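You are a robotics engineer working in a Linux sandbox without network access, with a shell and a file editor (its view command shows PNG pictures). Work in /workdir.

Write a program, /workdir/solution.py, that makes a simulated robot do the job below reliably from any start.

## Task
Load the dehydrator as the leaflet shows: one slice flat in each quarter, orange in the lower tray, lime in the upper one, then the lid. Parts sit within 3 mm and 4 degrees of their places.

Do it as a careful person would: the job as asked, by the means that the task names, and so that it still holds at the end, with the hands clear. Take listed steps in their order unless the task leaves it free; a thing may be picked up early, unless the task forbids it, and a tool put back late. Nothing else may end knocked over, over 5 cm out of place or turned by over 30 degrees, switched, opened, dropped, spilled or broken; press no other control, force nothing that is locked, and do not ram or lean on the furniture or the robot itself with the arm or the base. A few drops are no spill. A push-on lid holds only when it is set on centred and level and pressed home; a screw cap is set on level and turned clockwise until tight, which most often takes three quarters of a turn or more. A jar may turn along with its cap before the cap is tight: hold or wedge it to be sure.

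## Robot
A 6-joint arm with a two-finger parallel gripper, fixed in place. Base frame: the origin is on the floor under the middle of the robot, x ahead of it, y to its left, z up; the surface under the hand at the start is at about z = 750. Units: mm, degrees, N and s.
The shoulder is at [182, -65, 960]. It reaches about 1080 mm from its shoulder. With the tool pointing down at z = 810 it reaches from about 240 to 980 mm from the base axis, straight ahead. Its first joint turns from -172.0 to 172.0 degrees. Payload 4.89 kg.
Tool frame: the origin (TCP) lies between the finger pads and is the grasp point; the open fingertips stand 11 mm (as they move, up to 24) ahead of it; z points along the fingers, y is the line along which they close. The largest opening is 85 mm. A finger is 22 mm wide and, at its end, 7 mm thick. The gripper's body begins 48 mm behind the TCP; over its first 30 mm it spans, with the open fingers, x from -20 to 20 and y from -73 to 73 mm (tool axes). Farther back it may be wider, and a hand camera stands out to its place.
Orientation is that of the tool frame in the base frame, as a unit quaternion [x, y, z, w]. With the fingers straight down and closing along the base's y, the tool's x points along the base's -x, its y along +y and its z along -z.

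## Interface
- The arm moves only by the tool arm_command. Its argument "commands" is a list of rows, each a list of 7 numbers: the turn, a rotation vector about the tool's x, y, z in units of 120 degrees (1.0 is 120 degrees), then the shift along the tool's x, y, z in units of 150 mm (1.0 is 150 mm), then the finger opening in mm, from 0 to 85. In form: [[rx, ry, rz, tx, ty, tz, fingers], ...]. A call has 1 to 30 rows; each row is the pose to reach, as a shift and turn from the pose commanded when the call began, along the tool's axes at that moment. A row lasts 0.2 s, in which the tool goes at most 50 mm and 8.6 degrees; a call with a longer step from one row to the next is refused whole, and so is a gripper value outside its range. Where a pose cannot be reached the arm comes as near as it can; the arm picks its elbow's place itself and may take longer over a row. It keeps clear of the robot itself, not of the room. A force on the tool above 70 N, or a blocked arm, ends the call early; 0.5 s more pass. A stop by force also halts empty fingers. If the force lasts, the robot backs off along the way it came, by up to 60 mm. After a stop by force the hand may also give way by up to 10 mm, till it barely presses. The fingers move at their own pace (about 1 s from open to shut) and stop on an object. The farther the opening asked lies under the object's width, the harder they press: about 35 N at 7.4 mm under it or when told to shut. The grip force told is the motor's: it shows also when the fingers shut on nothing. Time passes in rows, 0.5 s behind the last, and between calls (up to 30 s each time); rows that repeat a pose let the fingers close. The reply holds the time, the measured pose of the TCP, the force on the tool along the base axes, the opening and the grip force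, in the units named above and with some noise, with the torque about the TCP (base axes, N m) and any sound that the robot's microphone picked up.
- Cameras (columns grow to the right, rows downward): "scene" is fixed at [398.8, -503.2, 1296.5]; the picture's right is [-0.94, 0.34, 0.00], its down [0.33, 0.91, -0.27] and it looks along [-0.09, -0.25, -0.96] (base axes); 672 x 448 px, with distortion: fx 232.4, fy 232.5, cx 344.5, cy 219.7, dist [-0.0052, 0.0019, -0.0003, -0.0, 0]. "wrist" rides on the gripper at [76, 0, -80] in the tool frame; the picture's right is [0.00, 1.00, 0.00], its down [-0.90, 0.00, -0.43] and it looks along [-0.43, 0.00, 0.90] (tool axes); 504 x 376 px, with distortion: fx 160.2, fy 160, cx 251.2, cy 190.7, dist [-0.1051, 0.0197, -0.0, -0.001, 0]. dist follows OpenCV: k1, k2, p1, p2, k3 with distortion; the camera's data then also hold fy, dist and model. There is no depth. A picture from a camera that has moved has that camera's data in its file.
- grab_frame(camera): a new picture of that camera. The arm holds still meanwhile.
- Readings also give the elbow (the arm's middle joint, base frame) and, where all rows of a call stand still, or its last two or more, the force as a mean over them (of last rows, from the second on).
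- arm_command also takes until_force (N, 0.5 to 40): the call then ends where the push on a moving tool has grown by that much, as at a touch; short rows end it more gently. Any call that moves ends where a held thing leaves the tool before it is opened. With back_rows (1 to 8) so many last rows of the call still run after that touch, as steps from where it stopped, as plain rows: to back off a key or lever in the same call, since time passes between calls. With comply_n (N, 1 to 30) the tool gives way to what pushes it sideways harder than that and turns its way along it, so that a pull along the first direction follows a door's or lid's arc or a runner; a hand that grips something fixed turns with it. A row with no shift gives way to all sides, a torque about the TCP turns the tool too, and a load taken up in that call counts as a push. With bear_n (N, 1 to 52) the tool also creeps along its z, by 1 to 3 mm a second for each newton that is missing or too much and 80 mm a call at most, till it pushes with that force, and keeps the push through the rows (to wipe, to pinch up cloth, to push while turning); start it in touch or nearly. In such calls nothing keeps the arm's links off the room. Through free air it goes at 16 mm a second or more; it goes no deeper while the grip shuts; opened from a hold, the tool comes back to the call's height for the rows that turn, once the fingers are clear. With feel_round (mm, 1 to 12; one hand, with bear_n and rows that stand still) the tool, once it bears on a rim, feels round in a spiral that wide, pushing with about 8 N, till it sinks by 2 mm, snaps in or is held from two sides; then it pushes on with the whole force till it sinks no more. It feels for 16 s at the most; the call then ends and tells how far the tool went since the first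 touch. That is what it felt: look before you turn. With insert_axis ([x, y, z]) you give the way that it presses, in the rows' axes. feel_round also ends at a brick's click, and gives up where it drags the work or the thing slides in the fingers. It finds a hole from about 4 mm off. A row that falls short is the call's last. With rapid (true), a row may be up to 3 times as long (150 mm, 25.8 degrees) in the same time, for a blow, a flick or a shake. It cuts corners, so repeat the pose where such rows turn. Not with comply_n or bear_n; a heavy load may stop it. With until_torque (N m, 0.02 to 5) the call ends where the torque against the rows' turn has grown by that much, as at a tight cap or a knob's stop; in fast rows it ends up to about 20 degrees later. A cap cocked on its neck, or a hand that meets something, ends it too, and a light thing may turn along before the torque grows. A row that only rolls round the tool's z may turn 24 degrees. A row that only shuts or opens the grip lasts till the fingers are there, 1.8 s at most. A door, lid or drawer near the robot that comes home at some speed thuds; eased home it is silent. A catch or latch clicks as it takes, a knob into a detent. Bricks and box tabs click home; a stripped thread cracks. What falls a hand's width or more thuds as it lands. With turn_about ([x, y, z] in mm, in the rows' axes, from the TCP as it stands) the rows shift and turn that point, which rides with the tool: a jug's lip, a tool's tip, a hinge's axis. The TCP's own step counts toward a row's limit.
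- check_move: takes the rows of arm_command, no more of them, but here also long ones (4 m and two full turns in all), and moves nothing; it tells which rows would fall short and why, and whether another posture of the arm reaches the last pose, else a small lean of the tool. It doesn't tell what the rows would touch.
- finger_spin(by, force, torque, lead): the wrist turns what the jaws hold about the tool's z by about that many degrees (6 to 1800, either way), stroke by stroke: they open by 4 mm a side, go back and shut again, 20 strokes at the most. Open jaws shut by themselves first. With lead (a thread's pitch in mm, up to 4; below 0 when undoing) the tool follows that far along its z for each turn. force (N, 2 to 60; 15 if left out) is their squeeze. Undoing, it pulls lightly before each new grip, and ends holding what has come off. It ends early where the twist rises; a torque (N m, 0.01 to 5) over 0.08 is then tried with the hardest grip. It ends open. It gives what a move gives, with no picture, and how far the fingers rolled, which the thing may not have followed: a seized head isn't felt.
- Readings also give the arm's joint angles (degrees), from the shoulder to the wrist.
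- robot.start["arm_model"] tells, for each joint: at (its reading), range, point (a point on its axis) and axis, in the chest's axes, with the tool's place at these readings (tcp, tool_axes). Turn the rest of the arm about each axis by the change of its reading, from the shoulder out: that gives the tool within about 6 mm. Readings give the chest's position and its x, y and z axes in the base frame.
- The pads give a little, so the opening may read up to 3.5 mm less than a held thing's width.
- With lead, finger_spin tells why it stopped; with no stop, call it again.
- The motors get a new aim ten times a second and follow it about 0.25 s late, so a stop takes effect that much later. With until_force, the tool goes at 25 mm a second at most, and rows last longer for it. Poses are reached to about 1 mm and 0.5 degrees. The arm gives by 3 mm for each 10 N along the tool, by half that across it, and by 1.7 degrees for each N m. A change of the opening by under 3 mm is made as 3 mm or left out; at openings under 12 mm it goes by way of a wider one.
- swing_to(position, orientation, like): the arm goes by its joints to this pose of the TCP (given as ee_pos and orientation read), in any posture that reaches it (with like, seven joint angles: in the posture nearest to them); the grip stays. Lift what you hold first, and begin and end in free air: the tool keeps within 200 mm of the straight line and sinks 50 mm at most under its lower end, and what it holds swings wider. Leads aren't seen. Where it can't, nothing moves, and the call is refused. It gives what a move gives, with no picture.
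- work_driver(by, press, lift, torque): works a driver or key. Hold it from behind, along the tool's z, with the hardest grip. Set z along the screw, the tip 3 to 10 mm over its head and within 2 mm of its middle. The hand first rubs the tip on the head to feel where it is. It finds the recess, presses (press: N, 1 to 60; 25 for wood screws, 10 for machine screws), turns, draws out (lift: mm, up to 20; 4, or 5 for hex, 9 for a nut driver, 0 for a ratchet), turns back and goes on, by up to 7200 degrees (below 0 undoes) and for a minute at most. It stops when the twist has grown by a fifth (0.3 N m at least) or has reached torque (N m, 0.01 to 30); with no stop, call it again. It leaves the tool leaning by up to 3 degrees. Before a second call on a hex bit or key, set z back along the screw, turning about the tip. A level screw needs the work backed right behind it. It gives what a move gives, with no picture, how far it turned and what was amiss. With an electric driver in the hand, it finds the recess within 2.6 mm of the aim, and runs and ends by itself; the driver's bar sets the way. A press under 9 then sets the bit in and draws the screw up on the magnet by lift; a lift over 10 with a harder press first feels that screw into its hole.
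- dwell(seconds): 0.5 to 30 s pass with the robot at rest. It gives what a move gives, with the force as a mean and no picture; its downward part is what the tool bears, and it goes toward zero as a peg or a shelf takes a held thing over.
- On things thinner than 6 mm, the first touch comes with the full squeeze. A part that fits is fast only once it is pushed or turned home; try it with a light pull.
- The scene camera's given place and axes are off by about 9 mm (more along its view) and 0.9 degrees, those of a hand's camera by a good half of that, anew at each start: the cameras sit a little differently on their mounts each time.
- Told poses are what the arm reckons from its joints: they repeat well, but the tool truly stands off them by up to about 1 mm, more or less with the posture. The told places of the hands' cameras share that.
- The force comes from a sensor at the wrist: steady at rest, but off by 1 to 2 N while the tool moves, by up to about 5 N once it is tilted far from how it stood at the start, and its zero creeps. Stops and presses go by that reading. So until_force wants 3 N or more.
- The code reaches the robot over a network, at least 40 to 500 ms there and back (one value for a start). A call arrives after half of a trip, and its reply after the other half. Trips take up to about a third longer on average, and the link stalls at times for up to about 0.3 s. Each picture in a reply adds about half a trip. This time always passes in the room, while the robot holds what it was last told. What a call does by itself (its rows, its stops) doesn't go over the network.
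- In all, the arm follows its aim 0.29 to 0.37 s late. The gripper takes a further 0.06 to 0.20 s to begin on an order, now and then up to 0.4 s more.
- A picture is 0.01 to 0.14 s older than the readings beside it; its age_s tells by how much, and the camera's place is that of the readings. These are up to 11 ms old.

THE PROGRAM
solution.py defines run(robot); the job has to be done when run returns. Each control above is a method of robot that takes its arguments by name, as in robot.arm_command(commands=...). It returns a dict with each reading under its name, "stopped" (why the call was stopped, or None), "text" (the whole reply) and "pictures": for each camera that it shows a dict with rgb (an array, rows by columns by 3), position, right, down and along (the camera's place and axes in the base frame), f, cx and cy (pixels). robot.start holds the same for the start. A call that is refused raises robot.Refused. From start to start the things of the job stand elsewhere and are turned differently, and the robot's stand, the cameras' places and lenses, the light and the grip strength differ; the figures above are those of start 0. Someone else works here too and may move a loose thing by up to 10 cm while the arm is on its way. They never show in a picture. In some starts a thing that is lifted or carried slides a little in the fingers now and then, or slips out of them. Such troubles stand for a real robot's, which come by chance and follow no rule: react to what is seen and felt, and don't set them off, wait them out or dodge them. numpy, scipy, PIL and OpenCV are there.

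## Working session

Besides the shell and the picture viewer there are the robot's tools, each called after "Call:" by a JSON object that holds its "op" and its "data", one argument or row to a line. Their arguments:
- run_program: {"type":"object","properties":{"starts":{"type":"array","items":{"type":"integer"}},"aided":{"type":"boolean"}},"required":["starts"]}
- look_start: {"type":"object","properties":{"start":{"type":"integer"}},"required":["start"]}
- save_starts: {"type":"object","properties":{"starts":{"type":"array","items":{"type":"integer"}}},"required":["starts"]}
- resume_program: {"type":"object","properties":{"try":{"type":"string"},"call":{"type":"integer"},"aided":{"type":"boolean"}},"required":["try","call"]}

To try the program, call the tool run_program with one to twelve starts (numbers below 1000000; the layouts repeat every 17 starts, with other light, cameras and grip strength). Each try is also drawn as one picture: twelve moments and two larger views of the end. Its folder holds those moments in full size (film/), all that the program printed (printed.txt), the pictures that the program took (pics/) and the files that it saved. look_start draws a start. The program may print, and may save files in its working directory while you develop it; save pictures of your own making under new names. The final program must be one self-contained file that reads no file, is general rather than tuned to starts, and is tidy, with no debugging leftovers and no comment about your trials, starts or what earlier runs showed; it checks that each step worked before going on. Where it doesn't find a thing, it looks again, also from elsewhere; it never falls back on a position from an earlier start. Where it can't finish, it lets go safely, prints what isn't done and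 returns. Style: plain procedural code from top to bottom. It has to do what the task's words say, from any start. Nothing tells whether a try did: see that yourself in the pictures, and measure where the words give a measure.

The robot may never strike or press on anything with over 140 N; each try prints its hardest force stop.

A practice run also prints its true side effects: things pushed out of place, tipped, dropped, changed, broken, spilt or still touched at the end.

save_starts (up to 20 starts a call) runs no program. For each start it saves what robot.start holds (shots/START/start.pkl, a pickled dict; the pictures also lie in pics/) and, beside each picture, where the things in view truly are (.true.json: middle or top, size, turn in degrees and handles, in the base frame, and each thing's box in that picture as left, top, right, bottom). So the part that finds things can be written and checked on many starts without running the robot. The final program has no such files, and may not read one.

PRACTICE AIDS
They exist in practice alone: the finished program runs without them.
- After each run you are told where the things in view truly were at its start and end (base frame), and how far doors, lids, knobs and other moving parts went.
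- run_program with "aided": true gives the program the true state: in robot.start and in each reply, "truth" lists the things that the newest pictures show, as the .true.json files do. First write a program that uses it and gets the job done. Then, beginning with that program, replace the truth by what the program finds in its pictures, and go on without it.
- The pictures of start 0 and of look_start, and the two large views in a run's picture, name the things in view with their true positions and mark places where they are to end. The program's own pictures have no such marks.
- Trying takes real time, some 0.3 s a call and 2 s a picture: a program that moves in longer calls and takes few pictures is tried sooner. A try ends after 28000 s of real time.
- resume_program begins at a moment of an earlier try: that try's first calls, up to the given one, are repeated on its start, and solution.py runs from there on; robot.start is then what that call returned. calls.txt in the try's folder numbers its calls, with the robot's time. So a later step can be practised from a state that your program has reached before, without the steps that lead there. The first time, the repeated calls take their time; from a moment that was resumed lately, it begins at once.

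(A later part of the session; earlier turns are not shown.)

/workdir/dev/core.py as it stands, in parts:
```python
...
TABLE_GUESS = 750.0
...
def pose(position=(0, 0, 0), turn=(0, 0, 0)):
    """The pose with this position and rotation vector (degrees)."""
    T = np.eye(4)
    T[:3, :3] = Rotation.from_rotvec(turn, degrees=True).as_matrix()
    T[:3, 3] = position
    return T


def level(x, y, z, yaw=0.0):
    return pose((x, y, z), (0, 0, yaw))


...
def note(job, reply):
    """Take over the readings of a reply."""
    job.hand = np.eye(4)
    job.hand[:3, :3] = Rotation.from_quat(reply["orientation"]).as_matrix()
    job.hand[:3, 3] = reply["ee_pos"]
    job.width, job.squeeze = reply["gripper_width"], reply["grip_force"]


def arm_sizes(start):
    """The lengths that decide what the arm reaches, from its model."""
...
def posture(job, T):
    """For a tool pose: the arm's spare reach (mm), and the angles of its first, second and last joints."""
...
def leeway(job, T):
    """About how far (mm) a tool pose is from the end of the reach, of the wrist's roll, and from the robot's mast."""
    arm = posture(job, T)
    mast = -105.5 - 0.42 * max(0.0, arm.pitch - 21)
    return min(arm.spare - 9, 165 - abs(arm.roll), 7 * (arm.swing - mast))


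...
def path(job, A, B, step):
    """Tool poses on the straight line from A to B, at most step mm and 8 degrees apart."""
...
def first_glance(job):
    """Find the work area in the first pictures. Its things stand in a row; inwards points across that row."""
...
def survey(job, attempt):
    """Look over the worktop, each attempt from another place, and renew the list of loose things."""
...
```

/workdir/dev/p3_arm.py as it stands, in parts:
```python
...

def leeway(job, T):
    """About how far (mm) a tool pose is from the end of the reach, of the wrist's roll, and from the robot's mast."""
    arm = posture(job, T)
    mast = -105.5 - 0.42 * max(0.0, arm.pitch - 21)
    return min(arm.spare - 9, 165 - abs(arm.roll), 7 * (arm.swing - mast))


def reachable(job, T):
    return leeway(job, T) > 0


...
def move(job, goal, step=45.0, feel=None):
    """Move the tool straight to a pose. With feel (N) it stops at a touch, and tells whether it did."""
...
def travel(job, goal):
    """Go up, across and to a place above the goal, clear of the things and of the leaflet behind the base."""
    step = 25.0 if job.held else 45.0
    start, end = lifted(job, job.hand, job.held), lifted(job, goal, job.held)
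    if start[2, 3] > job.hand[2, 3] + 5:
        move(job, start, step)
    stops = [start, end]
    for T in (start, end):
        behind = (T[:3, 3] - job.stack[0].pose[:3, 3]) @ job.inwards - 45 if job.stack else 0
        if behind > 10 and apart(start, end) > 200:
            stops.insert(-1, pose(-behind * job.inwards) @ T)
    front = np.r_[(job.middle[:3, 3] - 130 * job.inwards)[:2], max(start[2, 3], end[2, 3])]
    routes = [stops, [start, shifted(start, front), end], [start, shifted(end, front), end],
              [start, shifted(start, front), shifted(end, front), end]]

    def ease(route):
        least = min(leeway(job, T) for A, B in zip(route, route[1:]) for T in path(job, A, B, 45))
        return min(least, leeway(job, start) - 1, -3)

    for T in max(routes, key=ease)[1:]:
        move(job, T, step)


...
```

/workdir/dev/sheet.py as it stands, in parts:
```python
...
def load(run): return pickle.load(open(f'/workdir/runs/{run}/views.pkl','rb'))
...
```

View /workdir/runs/033_start83/film.png

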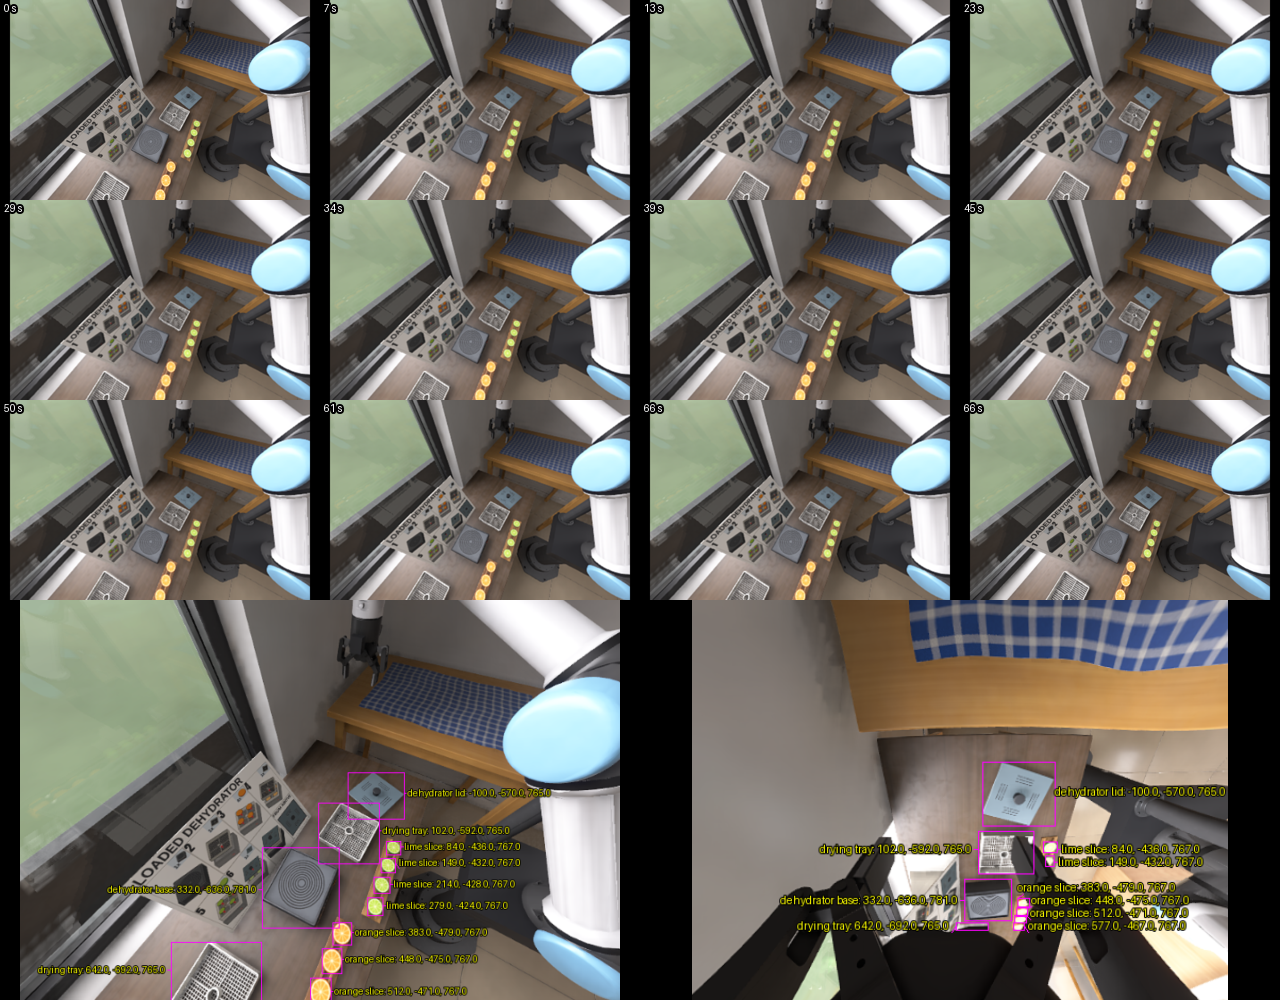

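```bash
cd /workdir/dev; cat build.sh; cat tail_dev.py; cat t_plan.py | head -60; python3 - <<'E'
import pickle
for s in (83,66,91,92,93,94,95,96,97,98):
    st=pickle.load(open(f'/workdir/shots/{s}/start.pkl','rb'))
    print(s,[ (k,st[k]) for k in st if k in('ee_pos','orientation','joint angles','joint_angles','elbow')])
print(st.keys()); print(st['arm_model'])
E
```

```text
#!/bin/bash
cd /workdir/dev
cat p1_see.py p2_fit.py p3_arm.py p4_job.py > core.py
if [ "$1" = final ]; then cp core.py ../solution.py
elif [ "$1" = drop ]; then (cat core.py tail_dev.py; echo "$2"; cat tail_drop.py) > ../solution.py
else cat core.py tail_dev.py > ../solution.py; fi
python3 -m py_compile ../solution.py && wc -l core.py


# ======== dev logging (not part of the final program)
import pickle as _pk, time as _time, traceback as _tb
_LOG = open('log.txt', 'w'); _VIEWS = []; _TRUTH = {}; _N = [0, 0.0]
def _f(T): return f"({T[0,3]:.1f},{T[1,3]:.1f},{T[2,3]:.1f} y{yaw_of(T):.1f} t{tilt_of(T):.1f})"
def _s(a):
    if isinstance(a, np.ndarray) and a.shape == (4, 4): return _f(a)
    if isinstance(a, SimpleNamespace):
        if hasattr(a, 'kind'): return f"{a.kind}{_f(a.pose)}q{getattr(a,'quality',0):.2f}"
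        if hasattr(a, 'pick'): return f"cost {a.cost:.1f} pick {_f(a.pick)} place {_f(a.place)} open {a.opening}"
        if hasattr(a, 'picture'): return f"view{getattr(a,'n','')}"
        return ''
    if isinstance(a, (list, tuple)): return '[' + ' '.join(_s(x) for x in a) + ']'
    if isinstance(a, float): return f'{a:.1f}'
    return '' if callable(a) else str(a)
def _log(*a): print(f'[{_N[0]} {_N[1]:.0f}s]', *a, file=_LOG, flush=True)
def _wrap(name):
    f = globals()[name]
    def g(*a, **k):
        try: r = f(*a, **k)
        except Trouble as e:
            _log(name, _s(a[1:]), 'TROUBLE', e); raise
        extra = ''
        if name == 'move': extra = f'at {_f(a[0].hand)} w{a[0].width} F{a[0].squeeze}' + (' feel' if k.get('feel') else '')
        if name == 'survey': extra = _s(a[0].loose)
        if name == 'calibrate': extra = f'mount {np.round(a[0].mount[:3,3],1)} {np.round(turn_between(np.eye(4), a[0].mount),2)} table {a[0].table:.1f} {_s(a[0].stack)}'
        if name == 'see_in_hand': extra = a[0].held.kind + _f(a[0].hand @ a[0].held.pose) + ' in hand ' + str(np.round(a[0].held.pose[:3, 3], 1))
        if name in ('check_stack', 'check_slices'): extra = _s(a[0].stack)
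        if name == 'take_view':
            r.n = len(_VIEWS); job = a[0]
            _VIEWS.append(dict(picture=r.picture, mount=job.mount, hand=job.hand, width=job.width, truth=_TRUTH.get('last'), call=_N[0], held=job.held and (job.held.kind, job.held.pose)))
        _log(name, _s(a[1:]), '->', _s(r), extra); return r
    globals()[name] = g
for _n in 'move take_view survey examine find calibrate check_stack check_slices plan see_in_hand spot add_part fill_tray let_go set_fingers second_look follow_stack put_part put_slice pick drag'.split(): _wrap(_n)
_run = run
class _Proxy:
    def __init__(s, r): s.r = r; s.start = r.start; s.Refused = r.Refused
    def __getattr__(s, n):
        def g(**k):
            r = getattr(s.r, n)(**k); _N[0] += 1; _N[1] = r.get('clock', _N[1])
            if r.get('stopped') and 'changed by as much' not in r['stopped']: _log('STOPPED', r['stopped'])
            snd = [l for l in r['text'].split('\n') if 'sound' in l.lower() or 'heard' in l.lower()]
            if snd: _log('SOUND', snd)
            if n == 'grab_frame' and 'truth' in r:
                _TRUTH['last'] = r['truth']
                now = [(t['name'].replace('dehydrator ', '').replace('drying ', '').replace(' slice', '').replace('draining ', ''), *[int(v) for v in t['centre']], int(t.get('yaw', 0)), t.get('tilt')) for t in r['truth'] if 'yaw' in t and any(k in t['name'] for k in ('dehyd', 'tray', 'slice', 'rack', 'leaflet'))]
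                new = [t for t in now if t not in _TRUTH.setdefault('seen', set())]
                _TRUTH['seen'] |= set(now)
                if new: _log('TRUTH', new)
            return r
        return g
def _summary():
    pass
def run(robot):
    t0 = _time.process_time()
    try: _run(_Proxy(robot))
    except Exception: _log(_tb.format_exc()); raise
    finally:
        _pk.dump(_VIEWS, open('views.pkl', 'wb')); _summary(); _log('cpu', _time.process_time() - t0); _LOG.close()
from core import *
import core, pickle, json, time
d=pickle.load(open('../shots/0/start.pkl','rb'))
def things(s):
    out={}
    for ss in (s,s+17):
      for c in ('scene','wrist'):
        t=json.load(open(f'../shots/{ss}/pics/000_{c}.true.json'))
        t=t if isinstance(t,list) else t.get('things',t)
        for x in t:
            k=[w for w in ('base','tray','lid','orange','lime') if w in x['name']]
            if k and 'yaw' in x: out[(k[0],*[round(v/10) for v in x['centre'][:2]])]=SimpleNamespace(kind=k[0],pose=level(*x['centre'][:2],x['centre'][2]-HEIGHT[k[0]]/2,x['yaw']))
      if len(out)>=12: break
    return list(out.values())
def fake_move(job,goal,step=45,feel=None):
    job.least=min([job.least]+[leeway(job,T) for T in path(job,job.hand,goal,step)]); job.hand=goal; job.n+=1
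core.move=fake_move; core.take_view=lambda job:None; core.set_fingers=lambda job,o:None
f=lambda H:f'y{yaw_of(H):.0f} t{tilt_of(H):.0f}'
for s in range(17):
    T=things(s); base=[t for t in T if t.kind=='base'][0]
    job=SimpleNamespace(arm=arm_sizes(d),held=None,table=750,loose=[t for t in T if t is not base],stack=[base],failed=[],rows={},middle=base.pose,inwards=np.array([0,-1.,0]),hand=level(400,-600,1000)@pointing_down(90),width=85)
    out=[]
    for t in sorted([t for t in T if t.kind in('tray','lid')],key=lambda t:-t.pose[0,3]):
        job.least=99; job.n=0; t0=time.time()
        try:
            look_down(job,top_of(t.kind,t.pose),190); lk=f(job.hand)
            g=plan(job,t,seat(job)); travel(job,g.pick); job.hand=g.pick
            job.held=SimpleNamespace(kind=t.kind,pose=np.linalg.inv(g.pick)@t.pose); forget(job,t); travel(job,g.place); job.held=None
            t.pose=seat(job); job.stack.append(t); look_down(job,top_of(t.kind,t.pose),190)
            out.append(f'{t.kind} look {lk} pick {f(g.pick)} place {f(g.place)} lee {job.least:.0f} n{job.n}')
        except Trouble as e: out.append(f'{t.kind} {e}')
    print(s,' | '.join(out))
83 [('ee_pos', [-222.9, -743.1, 1118.3]), ('orientation', [0.0, 1.0, 0.0, 0.0]), ('joint angles', [-120.5, 46.2, 0.0, 28.1, 74.3, 90.0, -120.6]), ('elbow', [-90.0, -268.0, 1254.0])]
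66 [('ee_pos', [-2.5, -584.7, 1090.1]), ('orientation', [0.0, 1.0, 0.0, 0.0]), ('joint angles', [-109.3, 11.3, 0.0, 85.2, 96.5, 90.0, -109.3]), ('elbow', [38.9, -80.9, 1377.0])]
91 [('ee_pos', [319.2, -403.2, 1086.2]), ('orientation', [0.002, 1.0, 0.0, -0.001]), ('joint angles', [-73.4, -3.7, 0.0, 101.9, 98.2, 90.1, -73.2]), ('elbow', [59.1, 29.1, 1383.9])]
92 [('ee_pos', [489.7, -347.3, 1017.2]), ('orientation', [0.0, 1.0, 0.0, 0.0]), ('joint angles', [-53.0, 8.5, 0.0, 99.4, 108.0, 90.0, -53.0]), ('elbow', [104.2, -46.0, 1380.0])]
93 [('ee_pos', [372.7, -294.1, 1026.2]), ('orientation', [0.0, 1.0, 0.0, 0.0]), ('joint angles', [-61.4, -9.2, 0.0, 115.7, 106.6, 90.0, -61.4]), ('elbow', [33.9, 62.8, 1380.1])]
94 [('ee_pos', [244.4, -552.1, 1012.0]), ('orientation', [0.0, 1.0, -0.001, 0.001]), ('joint angles', [-84.9, 12.7, 0.0, 95.3, 108.0, 89.9, -84.8]), ('elbow', [74.9, -92.0, 1375.0])]
95 [('ee_pos', [480.1, -414.8, 1035.5]), ('orientation', [0.0, 1.0, 0.0, 0.0]), ('joint angles', [-57.8, 13.0, 0.0, 91.3, 104.2, 90.0, -57.8]), ('elbow', [117.1, -77.0, 1374.1])]
96 [('ee_pos', [36.0, -475.1, 1093.7]), ('orientation', [0.0, 1.0, 0.0, 0.0]), ('joint angles', [-109.3, -4.4, 0.0, 101.5, 97.0, 90.0, -109.2]), ('elbow', [77.0, 29.0, 1384.0])]
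97 [('ee_pos', [526.5, -307.1, 1027.4]), ('orientation', [0.0, 1.0, 0.0, 0.0]), ('joint angles', [-47.2, 9.0, 0.0, 97.3, 106.3, 90.0, -47.2]), ('elbow', [110.1, -44.0, 1380.0])]
98 [('ee_pos', [276.6, -454.2, 1030.5]), ('orientation', [0.0, 1.0, 0.0, 0.0]), ('joint angles', [-79.9, 1.3, 0.0, 105.4, 106.7, 90.0, -79.9]), ('elbow', [69.0, -7.9, 1385.0])]
dict_keys(['stopped', 'text', 'clock', 'ee_pos', 'orientation', 'wrist_force', 'moment', 'gripper_width', 'grip_force', 'joint angles', 'elbow', 'chest position', 'chest axes', 'pictures', 'arm_model'])
{'at': [-79.91, 1.3, 0.0, 105.38, 106.69, 90.03, -79.9], 'range': [[-170.0, 170.0], [-95.0, 112.0], [0.0, 0.0], [2.0, 164.0], [-66.0, 273.0], [-170.0, 170.0], [-175.0, 175.0]], 'point': [[60.0, 0.0, 0.0], [195.9, 24.2, 0.0], [195.9, 24.2, 0.0], [68.6, -8.2, 424.9], [134.4, -378.0, 312.4], [259.4, -355.7, 312.4], [276.9, -454.2, 212.5]], 'axis': [[0.0, 0.0, 1.0], [0.9845, 0.1753, 0.0], [0.0, 0.0, 0.0], [0.9845, 0.1753, 0.0], [-0.9845, -0.1753, 0.0], [-0.1753, 0.9845, -0.0003], [-0.0005, -0.0004, -1.0]], 'slides': [False, False, False, False, False, False, False], 'tcp': [276.8, -454.2, 70.4], 'tool_axes': [[-1.0, 0.0001, 0.0005], [0.0001, 1.0, -0.0004], [-0.0005, -0.0004, -1.0]]}
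```

```bash
cd /workdir/dev; cat > t_first.py <<'E'
from core import *
import core, pickle, sys, glob, os
def fake_move(job,goal,step=45,feel=None):
    ps=path(job,job.hand,goal,step)
    job.log.append([(round(posture(job,T).swing,1),round(posture(job,T).pitch,1),round(leeway(job,T))) for T in [job.hand]+ps])
    job.goals.append(np.round(goal[:3,3]))
    job.hand=goal
class Done(Exception): pass
def tv(job): raise Done
core.move=fake_move; core.take_view=tv; core.set_fingers=lambda job,o:None
for s in (sys.argv[1:] or sorted(os.listdir('../shots'),key=int)):
    d=pickle.load(open(f'../shots/{s}/start.pkl','rb'))
    job=SimpleNamespace(robot=SimpleNamespace(start=d),arm=arm_sizes(d),opening=85.,table=TABLE_GUESS,mount=np.eye(4),held=None,stack=[],loose=[],rows={},failed=[],log=[],goals=[])
    note(job,d); first_glance(job)
    try: survey(job,0)
    except Done: pass
    print(s,d['ee_pos'],d['joint angles'][:2],'mid',np.round(job.middle[:2,3]),'in',np.round(job.inwards[:2],2),'least',min(x[2] for l in job.log for x in l), job.goals)
    if sys.argv[1:]:
        for l in job.log: print('   ',[tuple(map(float,x)) for x in l])
E
python3 t_first.py 83 0 66; ls ../shots | wc -l; grep -n "mast" -r /workdir/runs/*/printed.txt | head
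```

```text
83 [-222.9, -743.1, 1118.3] [-120.5, 46.2] mid [ 362. -637.] in [-0.17 -0.99] least -31 [array([ 359., -657., 1020.])]
    [(-120.5, 46.1, -31.0), (-118.1, 41.0, -29.0), (-115.5, 37.1, -22.0), (-112.7, 34.1, -12.0), (-109.8, 31.8, 1.0), (-106.8, 29.9, 17.0), (-103.6, 28.5, 35.0), (-100.4, 27.5, 55.0), (-97.0, 26.9, 77.0), (-93.6, 26.7, 100.0), (-90.1, 26.9, 125.0), (-86.6, 27.5, 140.0), (-83.1, 28.5, 138.0), (-79.7, 29.8, 134.0), (-76.2, 31.5, 128.0)]
0 [-188.1, -752.6, 1060.2] [-118.0, 43.1] mid [ 429. -725.] in [-0.06 -1.  ] least -22 [array([ 428., -745., 1020.])]
    [(-118.0, 43.1, -22.0), (-115.1, 40.5, -10.0), (-112.1, 38.5, 6.0), (-109.0, 37.1, 23.0), (-105.7, 36.1, 43.0), (-102.4, 35.5, 64.0), (-99.1, 35.4, 87.0), (-95.7, 35.7, 92.0), (-92.3, 36.4, 90.0), (-89.0, 37.5, 85.0), (-85.6, 39.1, 78.0), (-82.3, 41.1, 68.0), (-79.1, 43.6, 57.0), (-76.0, 46.8, 43.0), (-73.0, 50.8, 27.0)]
66 [-2.5, -584.7, 1090.1] [-109.3, 11.3] mid [ 380. -633.] in [-0.2  -0.98] least -26 [array([ 376., -653., 1020.])]
    [(-109.3, 11.3, -26.0), (-106.3, 11.8, -6.0), (-103.4, 12.5, 14.0), (-100.5, 13.3, 35.0), (-97.7, 14.4, 55.0), (-94.8, 15.7, 75.0), (-92.1, 17.2, 94.0), (-89.4, 18.8, 113.0), (-86.7, 20.6, 131.0), (-84.2, 22.5, 151.0), (-81.7, 24.6, 161.0), (-79.3, 26.9, 150.0), (-77.0, 29.3, 138.0), (-74.9, 31.9, 125.0)]
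47
```

```bash
cd /workdir/dev; python3 - <<'E'
s=open('p3_arm.py').read()
old=s[s.index("def leeway(job, T):"):s.index("def reachable(job, T):")]
new='''def off_mast(arm):
    """By how many degrees the first joint can still swing towards the robot's mast in this posture."""
    return arm.swing + 105.5 + 0.42 * max(0.0, arm.pitch - 21)


def leeway(job, T):
    """About how far (mm) a tool pose is from the end of the reach, of the wrist's roll, and from the robot's mast."""
    arm = posture(job, T)
    return min(arm.spare - 9, 165 - abs(arm.roll), 7 * off_mast(arm))


'''
s=s.replace(old,new)
old='''        move(job, start, step)
    stops = [start, end]
'''
new='''        move(job, start, step)
    room = off_mast(posture(job, start))
    if room < -0.3:  # close to the mast, only a swing of the first joint is sure to lead away from it
        start = level(*job.arm.shoulder, 3 - room) @ pose(-job.arm.shoulder) @ start
        move(job, start, step)
    stops = [start, end]
'''
assert old in s
s=s.replace(old,new)
open('p3_arm.py','w').write(s)
E
./build.sh final; python3 t_first.py 83 0 66 96
```

```text
1268 core.py
83 [-222.9, -743.1, 1118.3] [-120.5, 46.2] mid [ 362. -637.] in [-0.17 -0.99] least -31 [array([-124., -774., 1118.]), array([ 359., -657., 1020.])]
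    [(-120.5, 46.1, -31.0), (-118.1, 45.7, -15.0), (-115.6, 45.7, 2.0), (-113.0, 46.1, 16.0)]
    [(-113.0, 46.1, 16.0), (-110.9, 41.9, 23.0), (-108.7, 38.7, 30.0), (-106.4, 36.1, 38.0), (-103.9, 34.1, 49.0), (-101.4, 32.4, 62.0), (-98.8, 31.1, 76.0), (-96.2, 30.1, 92.0), (-93.4, 29.5, 110.0), (-90.6, 29.1, 122.0), (-87.8, 29.1, 127.0), (-84.9, 29.3, 129.0), (-82.0, 29.7, 131.0), (-79.1, 30.5, 130.0), (-76.2, 31.5, 128.0)]
0 [-188.1, -752.6, 1060.2] [-118.0, 43.1] mid [ 429. -725.] in [-0.06 -1.  ] least -22 [array([-105., -775., 1060.]), array([ 428., -745., 1020.])]
    [(-118.0, 43.1, -22.0), (-114.9, 42.9, -1.0), (-111.8, 43.1, 21.0)]
    [(-111.8, 43.1, 21.0), (-109.0, 41.1, 35.0), (-106.1, 39.7, 50.0), (-103.2, 38.7, 68.0), (-100.2, 38.1, 75.0), (-97.1, 37.8, 78.0), (-94.0, 38.0, 79.0), (-90.9, 38.6, 77.0), (-87.8, 39.5, 74.0), (-84.8, 40.8, 68.0), (-81.7, 42.5, 61.0), (-78.8, 44.7, 51.0), (-75.8, 47.4, 40.0), (-73.0, 50.8, 27.0)]
66 [-2.5, -584.7, 1090.1] [-109.3, 11.3] mid [ 380. -633.] in [-0.2  -0.98] least -26 [array([  67., -588., 1090.]), array([ 376., -653., 1020.])]
    [(-109.3, 11.3, -26.0), (-105.9, 11.1, -3.0), (-102.5, 11.3, 21.0)]
    [(-102.5, 11.3, 21.0), (-100.3, 12.1, 37.0), (-98.0, 13.0, 52.0), (-95.9, 14.1, 68.0), (-93.7, 15.2, 83.0), (-91.6, 16.4, 97.0), (-89.5, 17.8, 112.0), (-87.5, 19.2, 125.0), (-85.5, 20.8, 134.0), (-83.6, 22.4, 144.0), (-81.8, 24.1, 154.0), (-79.9, 26.0, 153.0), (-78.2, 27.9, 145.0), (-76.5, 29.8, 135.0), (-74.9, 31.9, 125.0)]
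96 [36.0, -475.1, 1093.7] [-109.3, -4.4] mid [ 379. -701.] in [ 0. -1.] least -26 [array([  92., -475., 1094.]), array([ 379., -721., 1020.])]
    [(-109.2, -4.4, -26.0), (-105.9, -4.5, -3.0), (-102.5, -4.4, 21.0)]
    [(-102.5, -4.4, 21.0), (-99.4, -1.4, 43.0), (-96.5, 1.8, 63.0), (-93.9, 5.0, 81.0), (-91.4, 8.3, 97.0), (-89.2, 11.6, 106.0), (-87.0, 15.0, 116.0), (-85.1, 18.5, 125.0), (-83.3, 22.1, 135.0), (-81.6, 25.7, 144.0), (-80.0, 29.5, 130.0), (-78.6, 33.5, 109.0), (-77.2, 37.7, 88.0), (-75.9, 42.2, 66.0)]
```

Call:
{"op": "save_starts", "data": {
  "starts": [200,201,202,203,204,205,206,207,208,209,210,211,212,213,214,215,216,217,218,219]
}}

```text
shots/200: start.pkl, pics/000_scene.true.json, pics/000_wrist.true.json
shots/201: start.pkl, pics/000_scene.true.json, pics/000_wrist.true.json
shots/202: start.pkl, pics/000_scene.true.json, pics/000_wrist.true.json
shots/203: start.pkl, pics/000_scene.true.json, pics/000_wrist.true.json
shots/204: start.pkl, pics/000_scene.true.json, pics/000_wrist.true.json
shots/205: start.pkl, pics/000_scene.true.json, pics/000_wrist.true.json
shots/206: start.pkl, pics/000_scene.true.json, pics/000_wrist.true.json
shots/207: start.pkl, pics/000_scene.true.json, pics/000_wrist.true.json
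shots/208: start.pkl, pics/000_scene.true.json, pics/000_wrist.true.json
shots/209: start.pkl, pics/000_scene.true.json, pics/000_wrist.true.json
shots/210: start.pkl, pics/000_scene.true.json, pics/000_wrist.true.json
shots/211: start.pkl, pics/000_scene.true.json, pics/000_wrist.true.json
shots/212: start.pkl, pics/000_scene.true.json, pics/000_wrist.true.json
shots/213: start.pkl, pics/000_scene.true.json, pics/000_wrist.true.json
shots/214: start.pkl, pics/000_scene.true.json, pics/000_wrist.true.json
shots/215: start.pkl, pics/000_scene.true.json, pics/000_wrist.true.json
shots/216: start.pkl, pics/000_scene.true.json, pics/000_wrist.true.json
shots/217: start.pkl, pics/000_scene.true.json, pics/000_wrist.true.json
shots/218: start.pkl, pics/000_scene.true.json, pics/000_wrist.true.json
shots/219: start.pkl, pics/000_scene.true.json, pics/000_wrist.true.json
```

Call:
{"op": "save_starts", "data": {
  "starts": [220,221,222,223,224,225,226,227,228,229,230,231,232,233,234,235,236,237,238,239]
}}

```text
shots/220: start.pkl, pics/000_scene.true.json, pics/000_wrist.true.json
shots/221: start.pkl, pics/000_scene.true.json, pics/000_wrist.true.json
shots/222: start.pkl, pics/000_scene.true.json, pics/000_wrist.true.json
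shots/223: start.pkl, pics/000_scene.true.json, pics/000_wrist.true.json
shots/224: start.pkl, pics/000_scene.true.json, pics/000_wrist.true.json
shots/225: start.pkl, pics/000_scene.true.json, pics/000_wrist.true.json
shots/226: start.pkl, pics/000_scene.true.json, pics/000_wrist.true.json
shots/227: start.pkl, pics/000_scene.true.json, pics/000_wrist.true.json
shots/228: start.pkl, pics/000_scene.true.json, pics/000_wrist.true.json
shots/229: start.pkl, pics/000_scene.true.json, pics/000_wrist.true.json
shots/230: start.pkl, pics/000_scene.true.json, pics/000_wrist.true.json
shots/231: start.pkl, pics/000_scene.true.json, pics/000_wrist.true.json
shots/232: start.pkl, pics/000_scene.true.json, pics/000_wrist.true.json
shots/233: start.pkl, pics/000_scene.true.json, pics/000_wrist.true.json
shots/234: start.pkl, pics/000_scene.true.json, pics/000_wrist.true.json
shots/235: start.pkl, pics/000_scene.true.json, pics/000_wrist.true.json
shots/236: start.pkl, pics/000_scene.true.json, pics/000_wrist.true.json
shots/237: start.pkl, pics/000_scene.true.json, pics/000_wrist.true.json
shots/238: start.pkl, pics/000_scene.true.json, pics/000_wrist.true.json
shots/239: start.pkl, pics/000_scene.true.json, pics/000_wrist.true.json
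```

Call:
{"op": "save_starts", "data": {
  "starts": [240,241,242,243,244,245,246,247,248,249,250,251,252,253,254,255,256,257,258,259]
}}

```text
shots/240: start.pkl, pics/000_scene.true.json, pics/000_wrist.true.json
shots/241: start.pkl, pics/000_scene.true.json, pics/000_wrist.true.json
shots/242: start.pkl, pics/000_scene.true.json, pics/000_wrist.true.json
shots/243: start.pkl, pics/000_scene.true.json, pics/000_wrist.true.json
shots/244: start.pkl, pics/000_scene.true.json, pics/000_wrist.true.json
shots/245: start.pkl, pics/000_scene.true.json, pics/000_wrist.true.json
shots/246: start.pkl, pics/000_scene.true.json, pics/000_wrist.true.json
shots/247: start.pkl, pics/000_scene.true.json, pics/000_wrist.true.json
shots/248: start.pkl, pics/000_scene.true.json, pics/000_wrist.true.json
shots/249: start.pkl, pics/000_scene.true.json, pics/000_wrist.true.json
shots/250: start.pkl, pics/000_scene.true.json, pics/000_wrist.true.json
shots/251: start.pkl, pics/000_scene.true.json, pics/000_wrist.true.json
shots/252: start.pkl, pics/000_scene.true.json, pics/000_wrist.true.json
shots/253: start.pkl, pics/000_scene.true.json, pics/000_wrist.true.json
shots/254: start.pkl, pics/000_scene.true.json, pics/000_wrist.true.json
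shots/255: start.pkl, pics/000_scene.true.json, pics/000_wrist.true.json
shots/256: start.pkl, pics/000_scene.true.json, pics/000_wrist.true.json
shots/257: start.pkl, pics/000_scene.true.json, pics/000_wrist.true.json
shots/258: start.pkl, pics/000_scene.true.json, pics/000_wrist.true.json
shots/259: start.pkl, pics/000_scene.true.json, pics/000_wrist.true.json
```

```bash
cd /workdir/dev; cat > t_first2.py <<'E'
from core import *
import core, pickle, sys, glob, os, json
def fake_move(job,goal,step=45,feel=None):
    ps=path(job,job.hand,goal,step)
    job.log.append(min(leeway(job,T) for T in ps)); job.hand=goal
class Done(Exception): pass
def tv(job): raise Done
core.move=fake_move; core.take_view=tv; core.set_fingers=lambda job,o:None
def base_of(s):
    for c in ('scene','wrist'):
        t=json.load(open(f'../shots/{s}/pics/000_{c}.true.json'))
        t=t if isinstance(t,list) else t.get('things',t)
        for x in t:
            if 'dehydrator base' in x['name']: return np.array(x['centre'][:2])
for s in sorted(os.listdir('../shots'),key=int):
    if not os.path.exists(f'../shots/{s}/start.pkl'): continue
    d=pickle.load(open(f'../shots/{s}/start.pkl','rb'))
    job=SimpleNamespace(robot=SimpleNamespace(start=d),arm=arm_sizes(d),opening=85.,table=TABLE_GUESS,mount=np.eye(4),held=None,stack=[],loose=[],rows={},failed=[],log=[])
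    note(job,d); first_glance(job); a=posture(job,job.hand); j=d['joint angles']
    try: survey(job,0)
    except Done: pass
    b=base_of(s); off=np.linalg.norm(job.middle[:2,3]-b) if b is not None else -1
    print(s,np.round(d['ee_pos']).astype(int),j[:2],j[5:],'model',round(a.swing-j[0],1),round(a.pitch-j[1],1),'off',round(off),'in',np.round(job.inwards[:2],2),'lee',np.round(job.log).astype(int),flush=True)
E
timeout 560 python3 t_first2.py > /tmp/first2.txt; wc -l /tmp/first2.txt; python3 - <<'E'
import re
for l in open('/tmp/first2.txt'):
    off=int(re.search(r'off (-?\d+)',l)[1]); lee=[int(x) for x in re.search(r'lee \[(.*)\]',l)[1].split()]
    if off>100 or off<0 or min(lee)<5 or len(lee)>1: print(l.strip())
E
```

```text
74 /tmp/first2.txt
0 [-188 -753 1060] [-118.0, 43.1] [90.0, -118.0] model 0.0 0.0 off 14 in [-0.06 -1.  ] lee [-1 27]
7 [ -12 -471 1032] [-115.0, -2.5] [90.0, -115.0] model 0.0 -0.0 off 15 in [ 0.04 -1.  ] lee [-38  14]
10 [  33 -552 1068] [-106.8, 6.9] [90.0, -106.8] model -0.0 0.0 off 19 in [-0.06 -1.  ] lee [21 18]
15 [  35 -460 1018] [-110.0, -4.1] [90.1, -110.0] model 0.0 -0.0 off 43 in [-0.17 -0.99] lee [-5 41]
20 [-150 -761 1075] [-115.2, 42.8] [90.0, -115.2] model 0.0 -0.0 off 230 in [ 0.28 -0.96] lee [ 8 29]
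22 [  44 -443 1106] [-109.6, -9.3] [90.0, -109.6] model 0.0 0.1 off 5 in [-0.02 -1.  ] lee [-4 25]
26 [-176 -755 1027] [-117.1, 42.7] [90.0, -117.2] model 0.0 -0.0 off 5 in [-0. -1.] lee [ 1 21]
31 [  68 -582 1099] [-102.5, 10.3] [90.0, -102.5] model -0.0 0.0 off 197 in [ 0.3  -0.95] lee [35]
32 [-182 -754  989] [-117.5, 43.1] [90.0, -117.5] model 0.0 0.0 off 67 in [-0.19 -0.98] lee [ 0 30]
66 [  -2 -585 1090] [-109.3, 11.3] [90.0, -109.3] model 0.0 -0.0 off 48 in [-0.2  -0.98] lee [-3 37]
83 [-223 -743 1118] [-120.5, 46.2] [90.0, -120.6] model -0.0 -0.1 off 30 in [-0.17 -0.99] lee [-15  23]
96 [  36 -475 1094] [-109.3, -4.4] [90.0, -109.2] model 0.1 -0.0 off 27 in [ 0. -1.] lee [-3 43]
97 [ 526 -307 1027] [-47.2, 9.0] [90.0, -47.2] model -0.1 -0.1 off 186 in [ 0.62 -0.79] lee [14]
204 [  28 -544 1040] [-107.5, 6.7] [90.0, -107.5] model -0.0 0.1 off 15 in [-0.03 -1.  ] lee [ 3 37]
212 [  66 -467 1076] [-105.9, -5.4] [90.1, -106.1] model 0.1 0.0 off 29 in [-0.01 -1.  ] lee [21 37]
215 [-250 -734 1119] [-122.6, 46.7] [90.0, -122.6] model 0.0 0.0 off 25 in [-0.02 -1.  ] lee [-24  27]
218 [ -50 -558 1037] [-114.8, 10.0] [90.1, -114.7] model 0.0 -0.0 off 49 in [ 0.12 -0.99] lee [-37  17]
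219 [-151 -761  989] [-115.3, 42.8] [90.0, -115.2] model -0.0 -0.0 off 41 in [-0.18 -0.98] lee [ 8 29]
```

```bash
cd /workdir/dev; python3 - <<'E'
import json
for s in (83,32,219,97,215):
    for c in ('scene','wrist'):
        t=json.load(open(f'../shots/{s}/pics/000_{c}.true.json'))
        t=t if isinstance(t,list) else t.get('things',t)
        print(s,c,[(x['name'],x.get('centre'),x.get('size'),x.get('yaw')) for x in t if not any(k in x['name'] for k in ('slice','tray','dehydrator','rack'))])
E
```

```text
83 scene []
83 wrist []
32 scene []
32 wrist []
219 scene []
219 wrist []
97 scene []
97 wrist []
215 scene [('tea towel', [-561.0, -561.0, 911.0], None, None)]
215 wrist [('tea towel', [-561.0, -561.0, 911.0], None, None)]
```

```bash
cd /workdir/dev; cat p1_see.py
```

```text
"""Load the dehydrator: tray, four orange slices, tray, four lime slices, lid.

Poses are 4x4 matrices in the base frame (mm). A thing has a kind and the pose of the
middle of its underside. Things are found by matching models of their edges to the
pictures, and every step is looked at before the next begins.
"""
from types import SimpleNamespace

import cv2
import numpy as np
from scipy.ndimage import gaussian_filter1d
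from scipy.spatial.transform import Rotation

# The parts, with heights above each one's underside.
HEIGHT = {"base": 62.0, "tray": 30.0, "lid": 30.0, "orange": 6.0, "lime": 6.0}
GRIP_WIDTH = {"tray": 30.0, "lid": 32.0, "orange": 50.0, "lime": 44.0}  # hub, knob, slices
HALF_SIZE = {"base": 84.0, "tray": 80.0, "lid": 80.0, "orange": 25.0, "lime": 22.0}
SLICES = ("orange", "lime")
BASE_FLOOR = 55.0
TRAY_FLOOR = 7.0
HUB_TOP = 24.5
RACK_HEIGHT = 14.0
NESTING = 5.0  # a tray's or the lid's foot sinks this far into the rim below
PLAY = 0.8  # and may be set this far off that rim's middle
QUARTER = 41.0  # the leaflet has each slice this far from both ribs
TABLE_GUESS = 750.0
CAMERA_IN_TOOL = np.array([76.0, 0.0, -80.0])


class Trouble(Exception):
    """A step did not work."""


# ---------------------------------------------------------------- geometry

def pose(position=(0, 0, 0), turn=(0, 0, 0)):
    """The pose with this position and rotation vector (degrees)."""
    T = np.eye(4)
    T[:3, :3] = Rotation.from_rotvec(turn, degrees=True).as_matrix()
    T[:3, 3] = position
    return T


def level(x, y, z, yaw=0.0):
    return pose((x, y, z), (0, 0, yaw))


def raised(T, height):
    return pose((0, 0, height)) @ T


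def tilted(tilt):
    """Poses that are tilted this much, to all sides."""
    angles = np.linspace(0, 2 * np.pi, 1 + tilt // 2, endpoint=False)
    return [pose(turn=(tilt * np.cos(angle), tilt * np.sin(angle), 0)) for angle in angles]


def apply(T, points):
    return np.asarray(points) @ T[:3, :3].T + T[:3, 3]


def yaw_of(T):
    return np.degrees(np.arctan2(T[1, 0], T[0, 0]))


def tilt_of(T):
    return np.degrees(np.arccos(min(1.0, abs(T[2, 2]))))


def apart(A, B):
    """Horizontal distance between two poses."""
    return np.linalg.norm(A[:2, 3] - B[:2, 3])


def turn_between(A, B):
    """Rotation vector (degrees, in A's axes) that turns A into B."""
    return Rotation.from_matrix(A[:3, :3].T @ B[:3, :3]).as_rotvec(degrees=True)


# ---------------------------------------------------------------- edge models

def circles(radii, z, count):
    """Points and outward normals on concentric circles."""
    angles = np.linspace(0, 2 * np.pi, count, endpoint=False)
    normals = np.tile(np.c_[np.cos(angles), np.sin(angles), np.zeros(count)], (len(radii), 1))
    return normals * np.repeat(radii, count)[:, None] + [0, 0, z], normals


def squares(distances, z, spread):
    """Points and outward normals on lines that repeat every quarter turn."""
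    points = np.array([[d, s, z] for d in distances for s in spread], float)
    turns = [level(0, 0, 0, yaw) for yaw in (0, 90, 180, 270)]
    return (np.vstack([apply(T, points) for T in turns]),
            np.repeat([T[:3, 0] for T in turns], len(points), axis=0))


def edges(shape, look, channel="light", coarse=True, fine=True):
    """Edges that look like a bright or dark line, like stripes, or like a step that is bright or dark inside."""
    return SimpleNamespace(points=shape[0], normals=shape[1], channel=channel, coarse=coarse, fine=fine,
                           order=1 if look.endswith("inside") else 2,
                           sign={"bright": -1, "dark": 1, "stripes": 0}[look.split()[0]])


SIDE = np.linspace(-70, 70, 21)
MODELS = {
    "base": [edges(circles(10.8 + 6.76 * np.arange(2, 9), BASE_FLOOR, 25), "dark line", coarse=False),
             edges(circles([20, 33, 46, 59], BASE_FLOOR, 23), "stripes", fine=False),
             edges(squares([77], 58.5, SIDE), "dark line"),
             edges(squares([76], 57, SIDE), "bright inside", fine=False)],
    "tray": [edges(squares([78.4], 30, SIDE), "bright line"),
             edges(circles([13.2], HUB_TOP, 20), "bright line"),
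             edges(squares([0], 12, np.linspace(24, 66, 7)), "bright line"),
             edges(squares([14, 63], 6.5, np.arange(-59.5, 60, 14)), "bright line", coarse=False)],
    "lid": [edges(squares([42, 50, 58], 9, np.linspace(-21, 21, 9)), "dark line"),
            edges(squares([79.5], 9, SIDE), "bright inside", "blue", fine=False),
            edges(circles([16], 30, 20), "dark inside", fine=False)],
    "orange": [edges(circles([23.6], 5.8, 48), "bright inside")],
    "lime": [edges(circles([20.6], 5.3, 48), "bright inside")],
}


def finger_reach(opening):
    """How far the fingertips stand ahead of the TCP."""
    return np.sqrt(57.5 ** 2 - (opening / 2 - 5.5) ** 2) - 33.15


def hand_pieces(opening):
    """The gripper as convex pieces: half their width along x, and their outline in (y, z)."""
    y, z = opening / 2, finger_reach(opening)
    finger = [(11, [(y, z), (y + 7, z), (y + 7, z - 38), (y, z - 38)]),
              (8, [(y + 7, z - 6), (y + 14, z - 38), (y + 7, z - 38)]),
              (14, [(y + 2, z - 38), (y + 14, z - 38), (y + 31, z - 46), (y + 31, z - 57), (y + 2, z - 50)]),
              (20, [(y + 3, z - 39), (y + 14, z - 42), (24, -72), (10, -72)]),
              (10, [(y + 31, z - 48), (68, -72), (52, -72), (y + 18, z - 52)])]
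    mirrored = [(half, [(-a, b) for a, b in outline]) for half, outline in finger]
    return finger + mirrored + [(20, [(-20, -48), (20, -48), (20, -72), (-20, -72)]),
                                (36, [(-25, -62), (25, -62), (25, -72), (-25, -72)])]


def prism(half, outline, steps=1):
    """Points along the edges of a piece of the gripper."""
    corners = np.array(outline, float)
    ring = np.vstack([corners + (np.roll(corners, -1, 0) - corners) * i / steps for i in range(steps)])
    return np.vstack([np.c_[np.full(len(ring), x), ring] for x in (-half, 0, half)])


# ---------------------------------------------------------------- pictures

def make_view(picture, mount=np.eye(4)):
    """A picture with its camera's pose, corrected by mount, and the channels to search in."""
    told = np.eye(4)
    told[:3] = np.array([picture[key] for key in ("right", "down", "along", "position")]).T
    rgb = picture["rgb"].astype(np.float32)
    return SimpleNamespace(picture=picture, told=told, camera=told @ mount, rgb=rgb,
                           light=rgb.mean(2), blue=(rgb[..., 2] - rgb[..., 0]) / (rgb.mean(2) + 30),
                           hidden=np.zeros((600, 600), np.uint8))


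def pinhole(camera, points):
    """Undistorted picture coordinates of points, and their depth."""
    local = (points - camera[:3, 3]) @ camera[:3, :3]
    return np.clip(local[..., :2] / np.maximum(local[..., 2:], 1.0), -2.9, 2.9), local[..., 2]


def pixels(view, points, camera=None):
    picture = view.picture
    flat, _ = pinhole(view.camera if camera is None else camera, points)
    x, y = flat[..., 0], flat[..., 1]
    k1, k2, p1, p2, k3 = picture.get("dist", np.zeros(5))
    r2 = x * x + y * y
    scale = 1 + r2 * (k1 + r2 * (k2 + r2 * k3))
    u = x * scale + 2 * p1 * x * y + p2 * (r2 + 2 * x * x)
    v = y * scale + 2 * p2 * x * y + p1 * (r2 + 2 * y * y)
    return np.stack([picture["cx"] + picture["f"] * u, picture["cy"] + picture.get("fy", picture["f"]) * v], -1)


def hide(view, points):
    """Leave out of all matching what lies behind the convex hull of these points."""
    hull = cv2.convexHull((pinhole(view.camera, points)[0] * 100 + 300).astype(np.int32))
    cv2.fillConvexPoly(view.hidden, hull, 1)
    cv2.polylines(view.hidden, [hull], True, 1, 4)


def in_sight(view, points):
    flat, depth = pinhole(view.camera, points)
    cell = (flat * 100 + 300).astype(int)
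    uv = pixels(view, points)
    inside = (uv > 2).all(-1) & (uv < np.array(view.light.shape[::-1]) - 3).all(-1)
    return inside & (depth > 20) & (abs(flat) < 2.8).all(-1) & (view.hidden[cell[..., 1], cell[..., 0]] == 0)


def sample(view, channel, points):
    """A channel's values at a two-dimensional array of points."""
    uv = np.clip(pixels(view, points), -9, 9999).astype(np.float32)
    return cv2.remap(getattr(view, channel), uv[..., 0], uv[..., 1], cv2.INTER_CUBIC,
                     borderMode=cv2.BORDER_REPLICATE)


def grain(view, T):
    """Millimetres to a pixel at this place."""
    return np.linalg.norm(T[:3, 3] - view.camera[:3, 3]) / view.picture["f"]


# ---------------------------------------------------------------- finding things

def edge_maps(view, group, points):
    """How well each point of a plane shows the group's kind of edge, for 24 directions of its normal."""
    image = sample(view, group.channel, points)
    image = np.log(np.maximum(image, 0) + 15) if group.channel == "light" else image * 2
    image = cv2.GaussianBlur(image, (0, 0), 0.8)
    seen = cv2.erode(in_sight(view, points).astype(np.float32), np.ones((3, 3)))
    normals = [(float(np.cos(angle)), float(np.sin(angle))) for angle in np.radians(15 * np.arange(24))]
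    if group.order == 1:
        dy, dx = np.gradient(image)
        scale = group.sign * seen / (np.hypot(dx, dy) + 0.03)
        maps = [(c * dx + s * dy) * scale for c, s in normals]
        return [m * m * m for m in maps]
    xx, yy, xy = (cv2.Sobel(image, cv2.CV_32F, *axes) / 4 for axes in ((2, 0), (0, 2), (1, 1)))
    scale = seen / (np.sqrt(xx * xx + yy * yy + 2 * xy * xy) + 0.012)
    maps = [(c * c * xx + 2 * c * s * xy + s * s * yy) * scale for c, s in normals[:12]]
    if group.sign == 0:
        return [1.5 * cv2.blur(abs(maps[i]) - abs(maps[i - 6]), (3, 3)) for i in range(12)] * 2
    return [group.sign * m for m in maps] * 2


def scan(view, kind, around, radius, step, count=3, tilt=0):
    """The best matches (score, pose) of a kind within radius of the pose around, tilted this much against it."""
    span, rim = int(radius / step), int((30 if kind in SLICES else 112) / step)
    size = 2 * span + 1
    line = np.arange(-span - rim, span + rim + 1) * step
    plane = np.stack([*np.meshgrid(line, line), np.zeros((len(line), len(line)))], -1)
    yaws = [0] if kind in SLICES else np.linspace(0, 90, int(55 / step), endpoint=False)
    turns = [T @ level(0, 0, 0, yaw) for T in tilted(tilt) for yaw in yaws]
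    scores = np.zeros((len(turns), size, size), np.float32)
    groups = [group for group in MODELS[kind] if group.coarse]
    for group in groups:
        z, skip, maps = group.points[0, 2], 1 + len(group.points) // 50, {}
        for score, turn in zip(scores, turns):
            cells = np.rint((apply(turn, group.points[::skip]) - [0, 0, z]) / [step, step, 2 * step]).astype(int)
            normals = apply(turn, group.normals[::skip])
            bins = np.rint(np.degrees(np.arctan2(normals[:, 1], normals[:, 0])) / 15).astype(int) % 24
            total = np.zeros_like(score)
            for (x, y, layer), direction in zip(cells + [rim, rim, 0], bins):
                if layer not in maps:
                    maps[layer] = edge_maps(view, group, apply(around, plane + [0, 0, z + 2 * step * layer]))
                total += maps[layer][direction][y:y + size, x:x + size]
            score += total / (len(cells) * len(groups))
    best, found = scores.max(0), []
    for _ in range(count):
        y, x = np.unravel_index(best.argmax(), best.shape)
        place = level((x - span) * step, (y - span) * step, 0)
        found.append((best[y, x], around @ place @ turns[scores[:, y, x].argmax()]))
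        cv2.circle(best, (int(x), int(y)), int(rim * 0.8), -1.0, -1)
    return found
```

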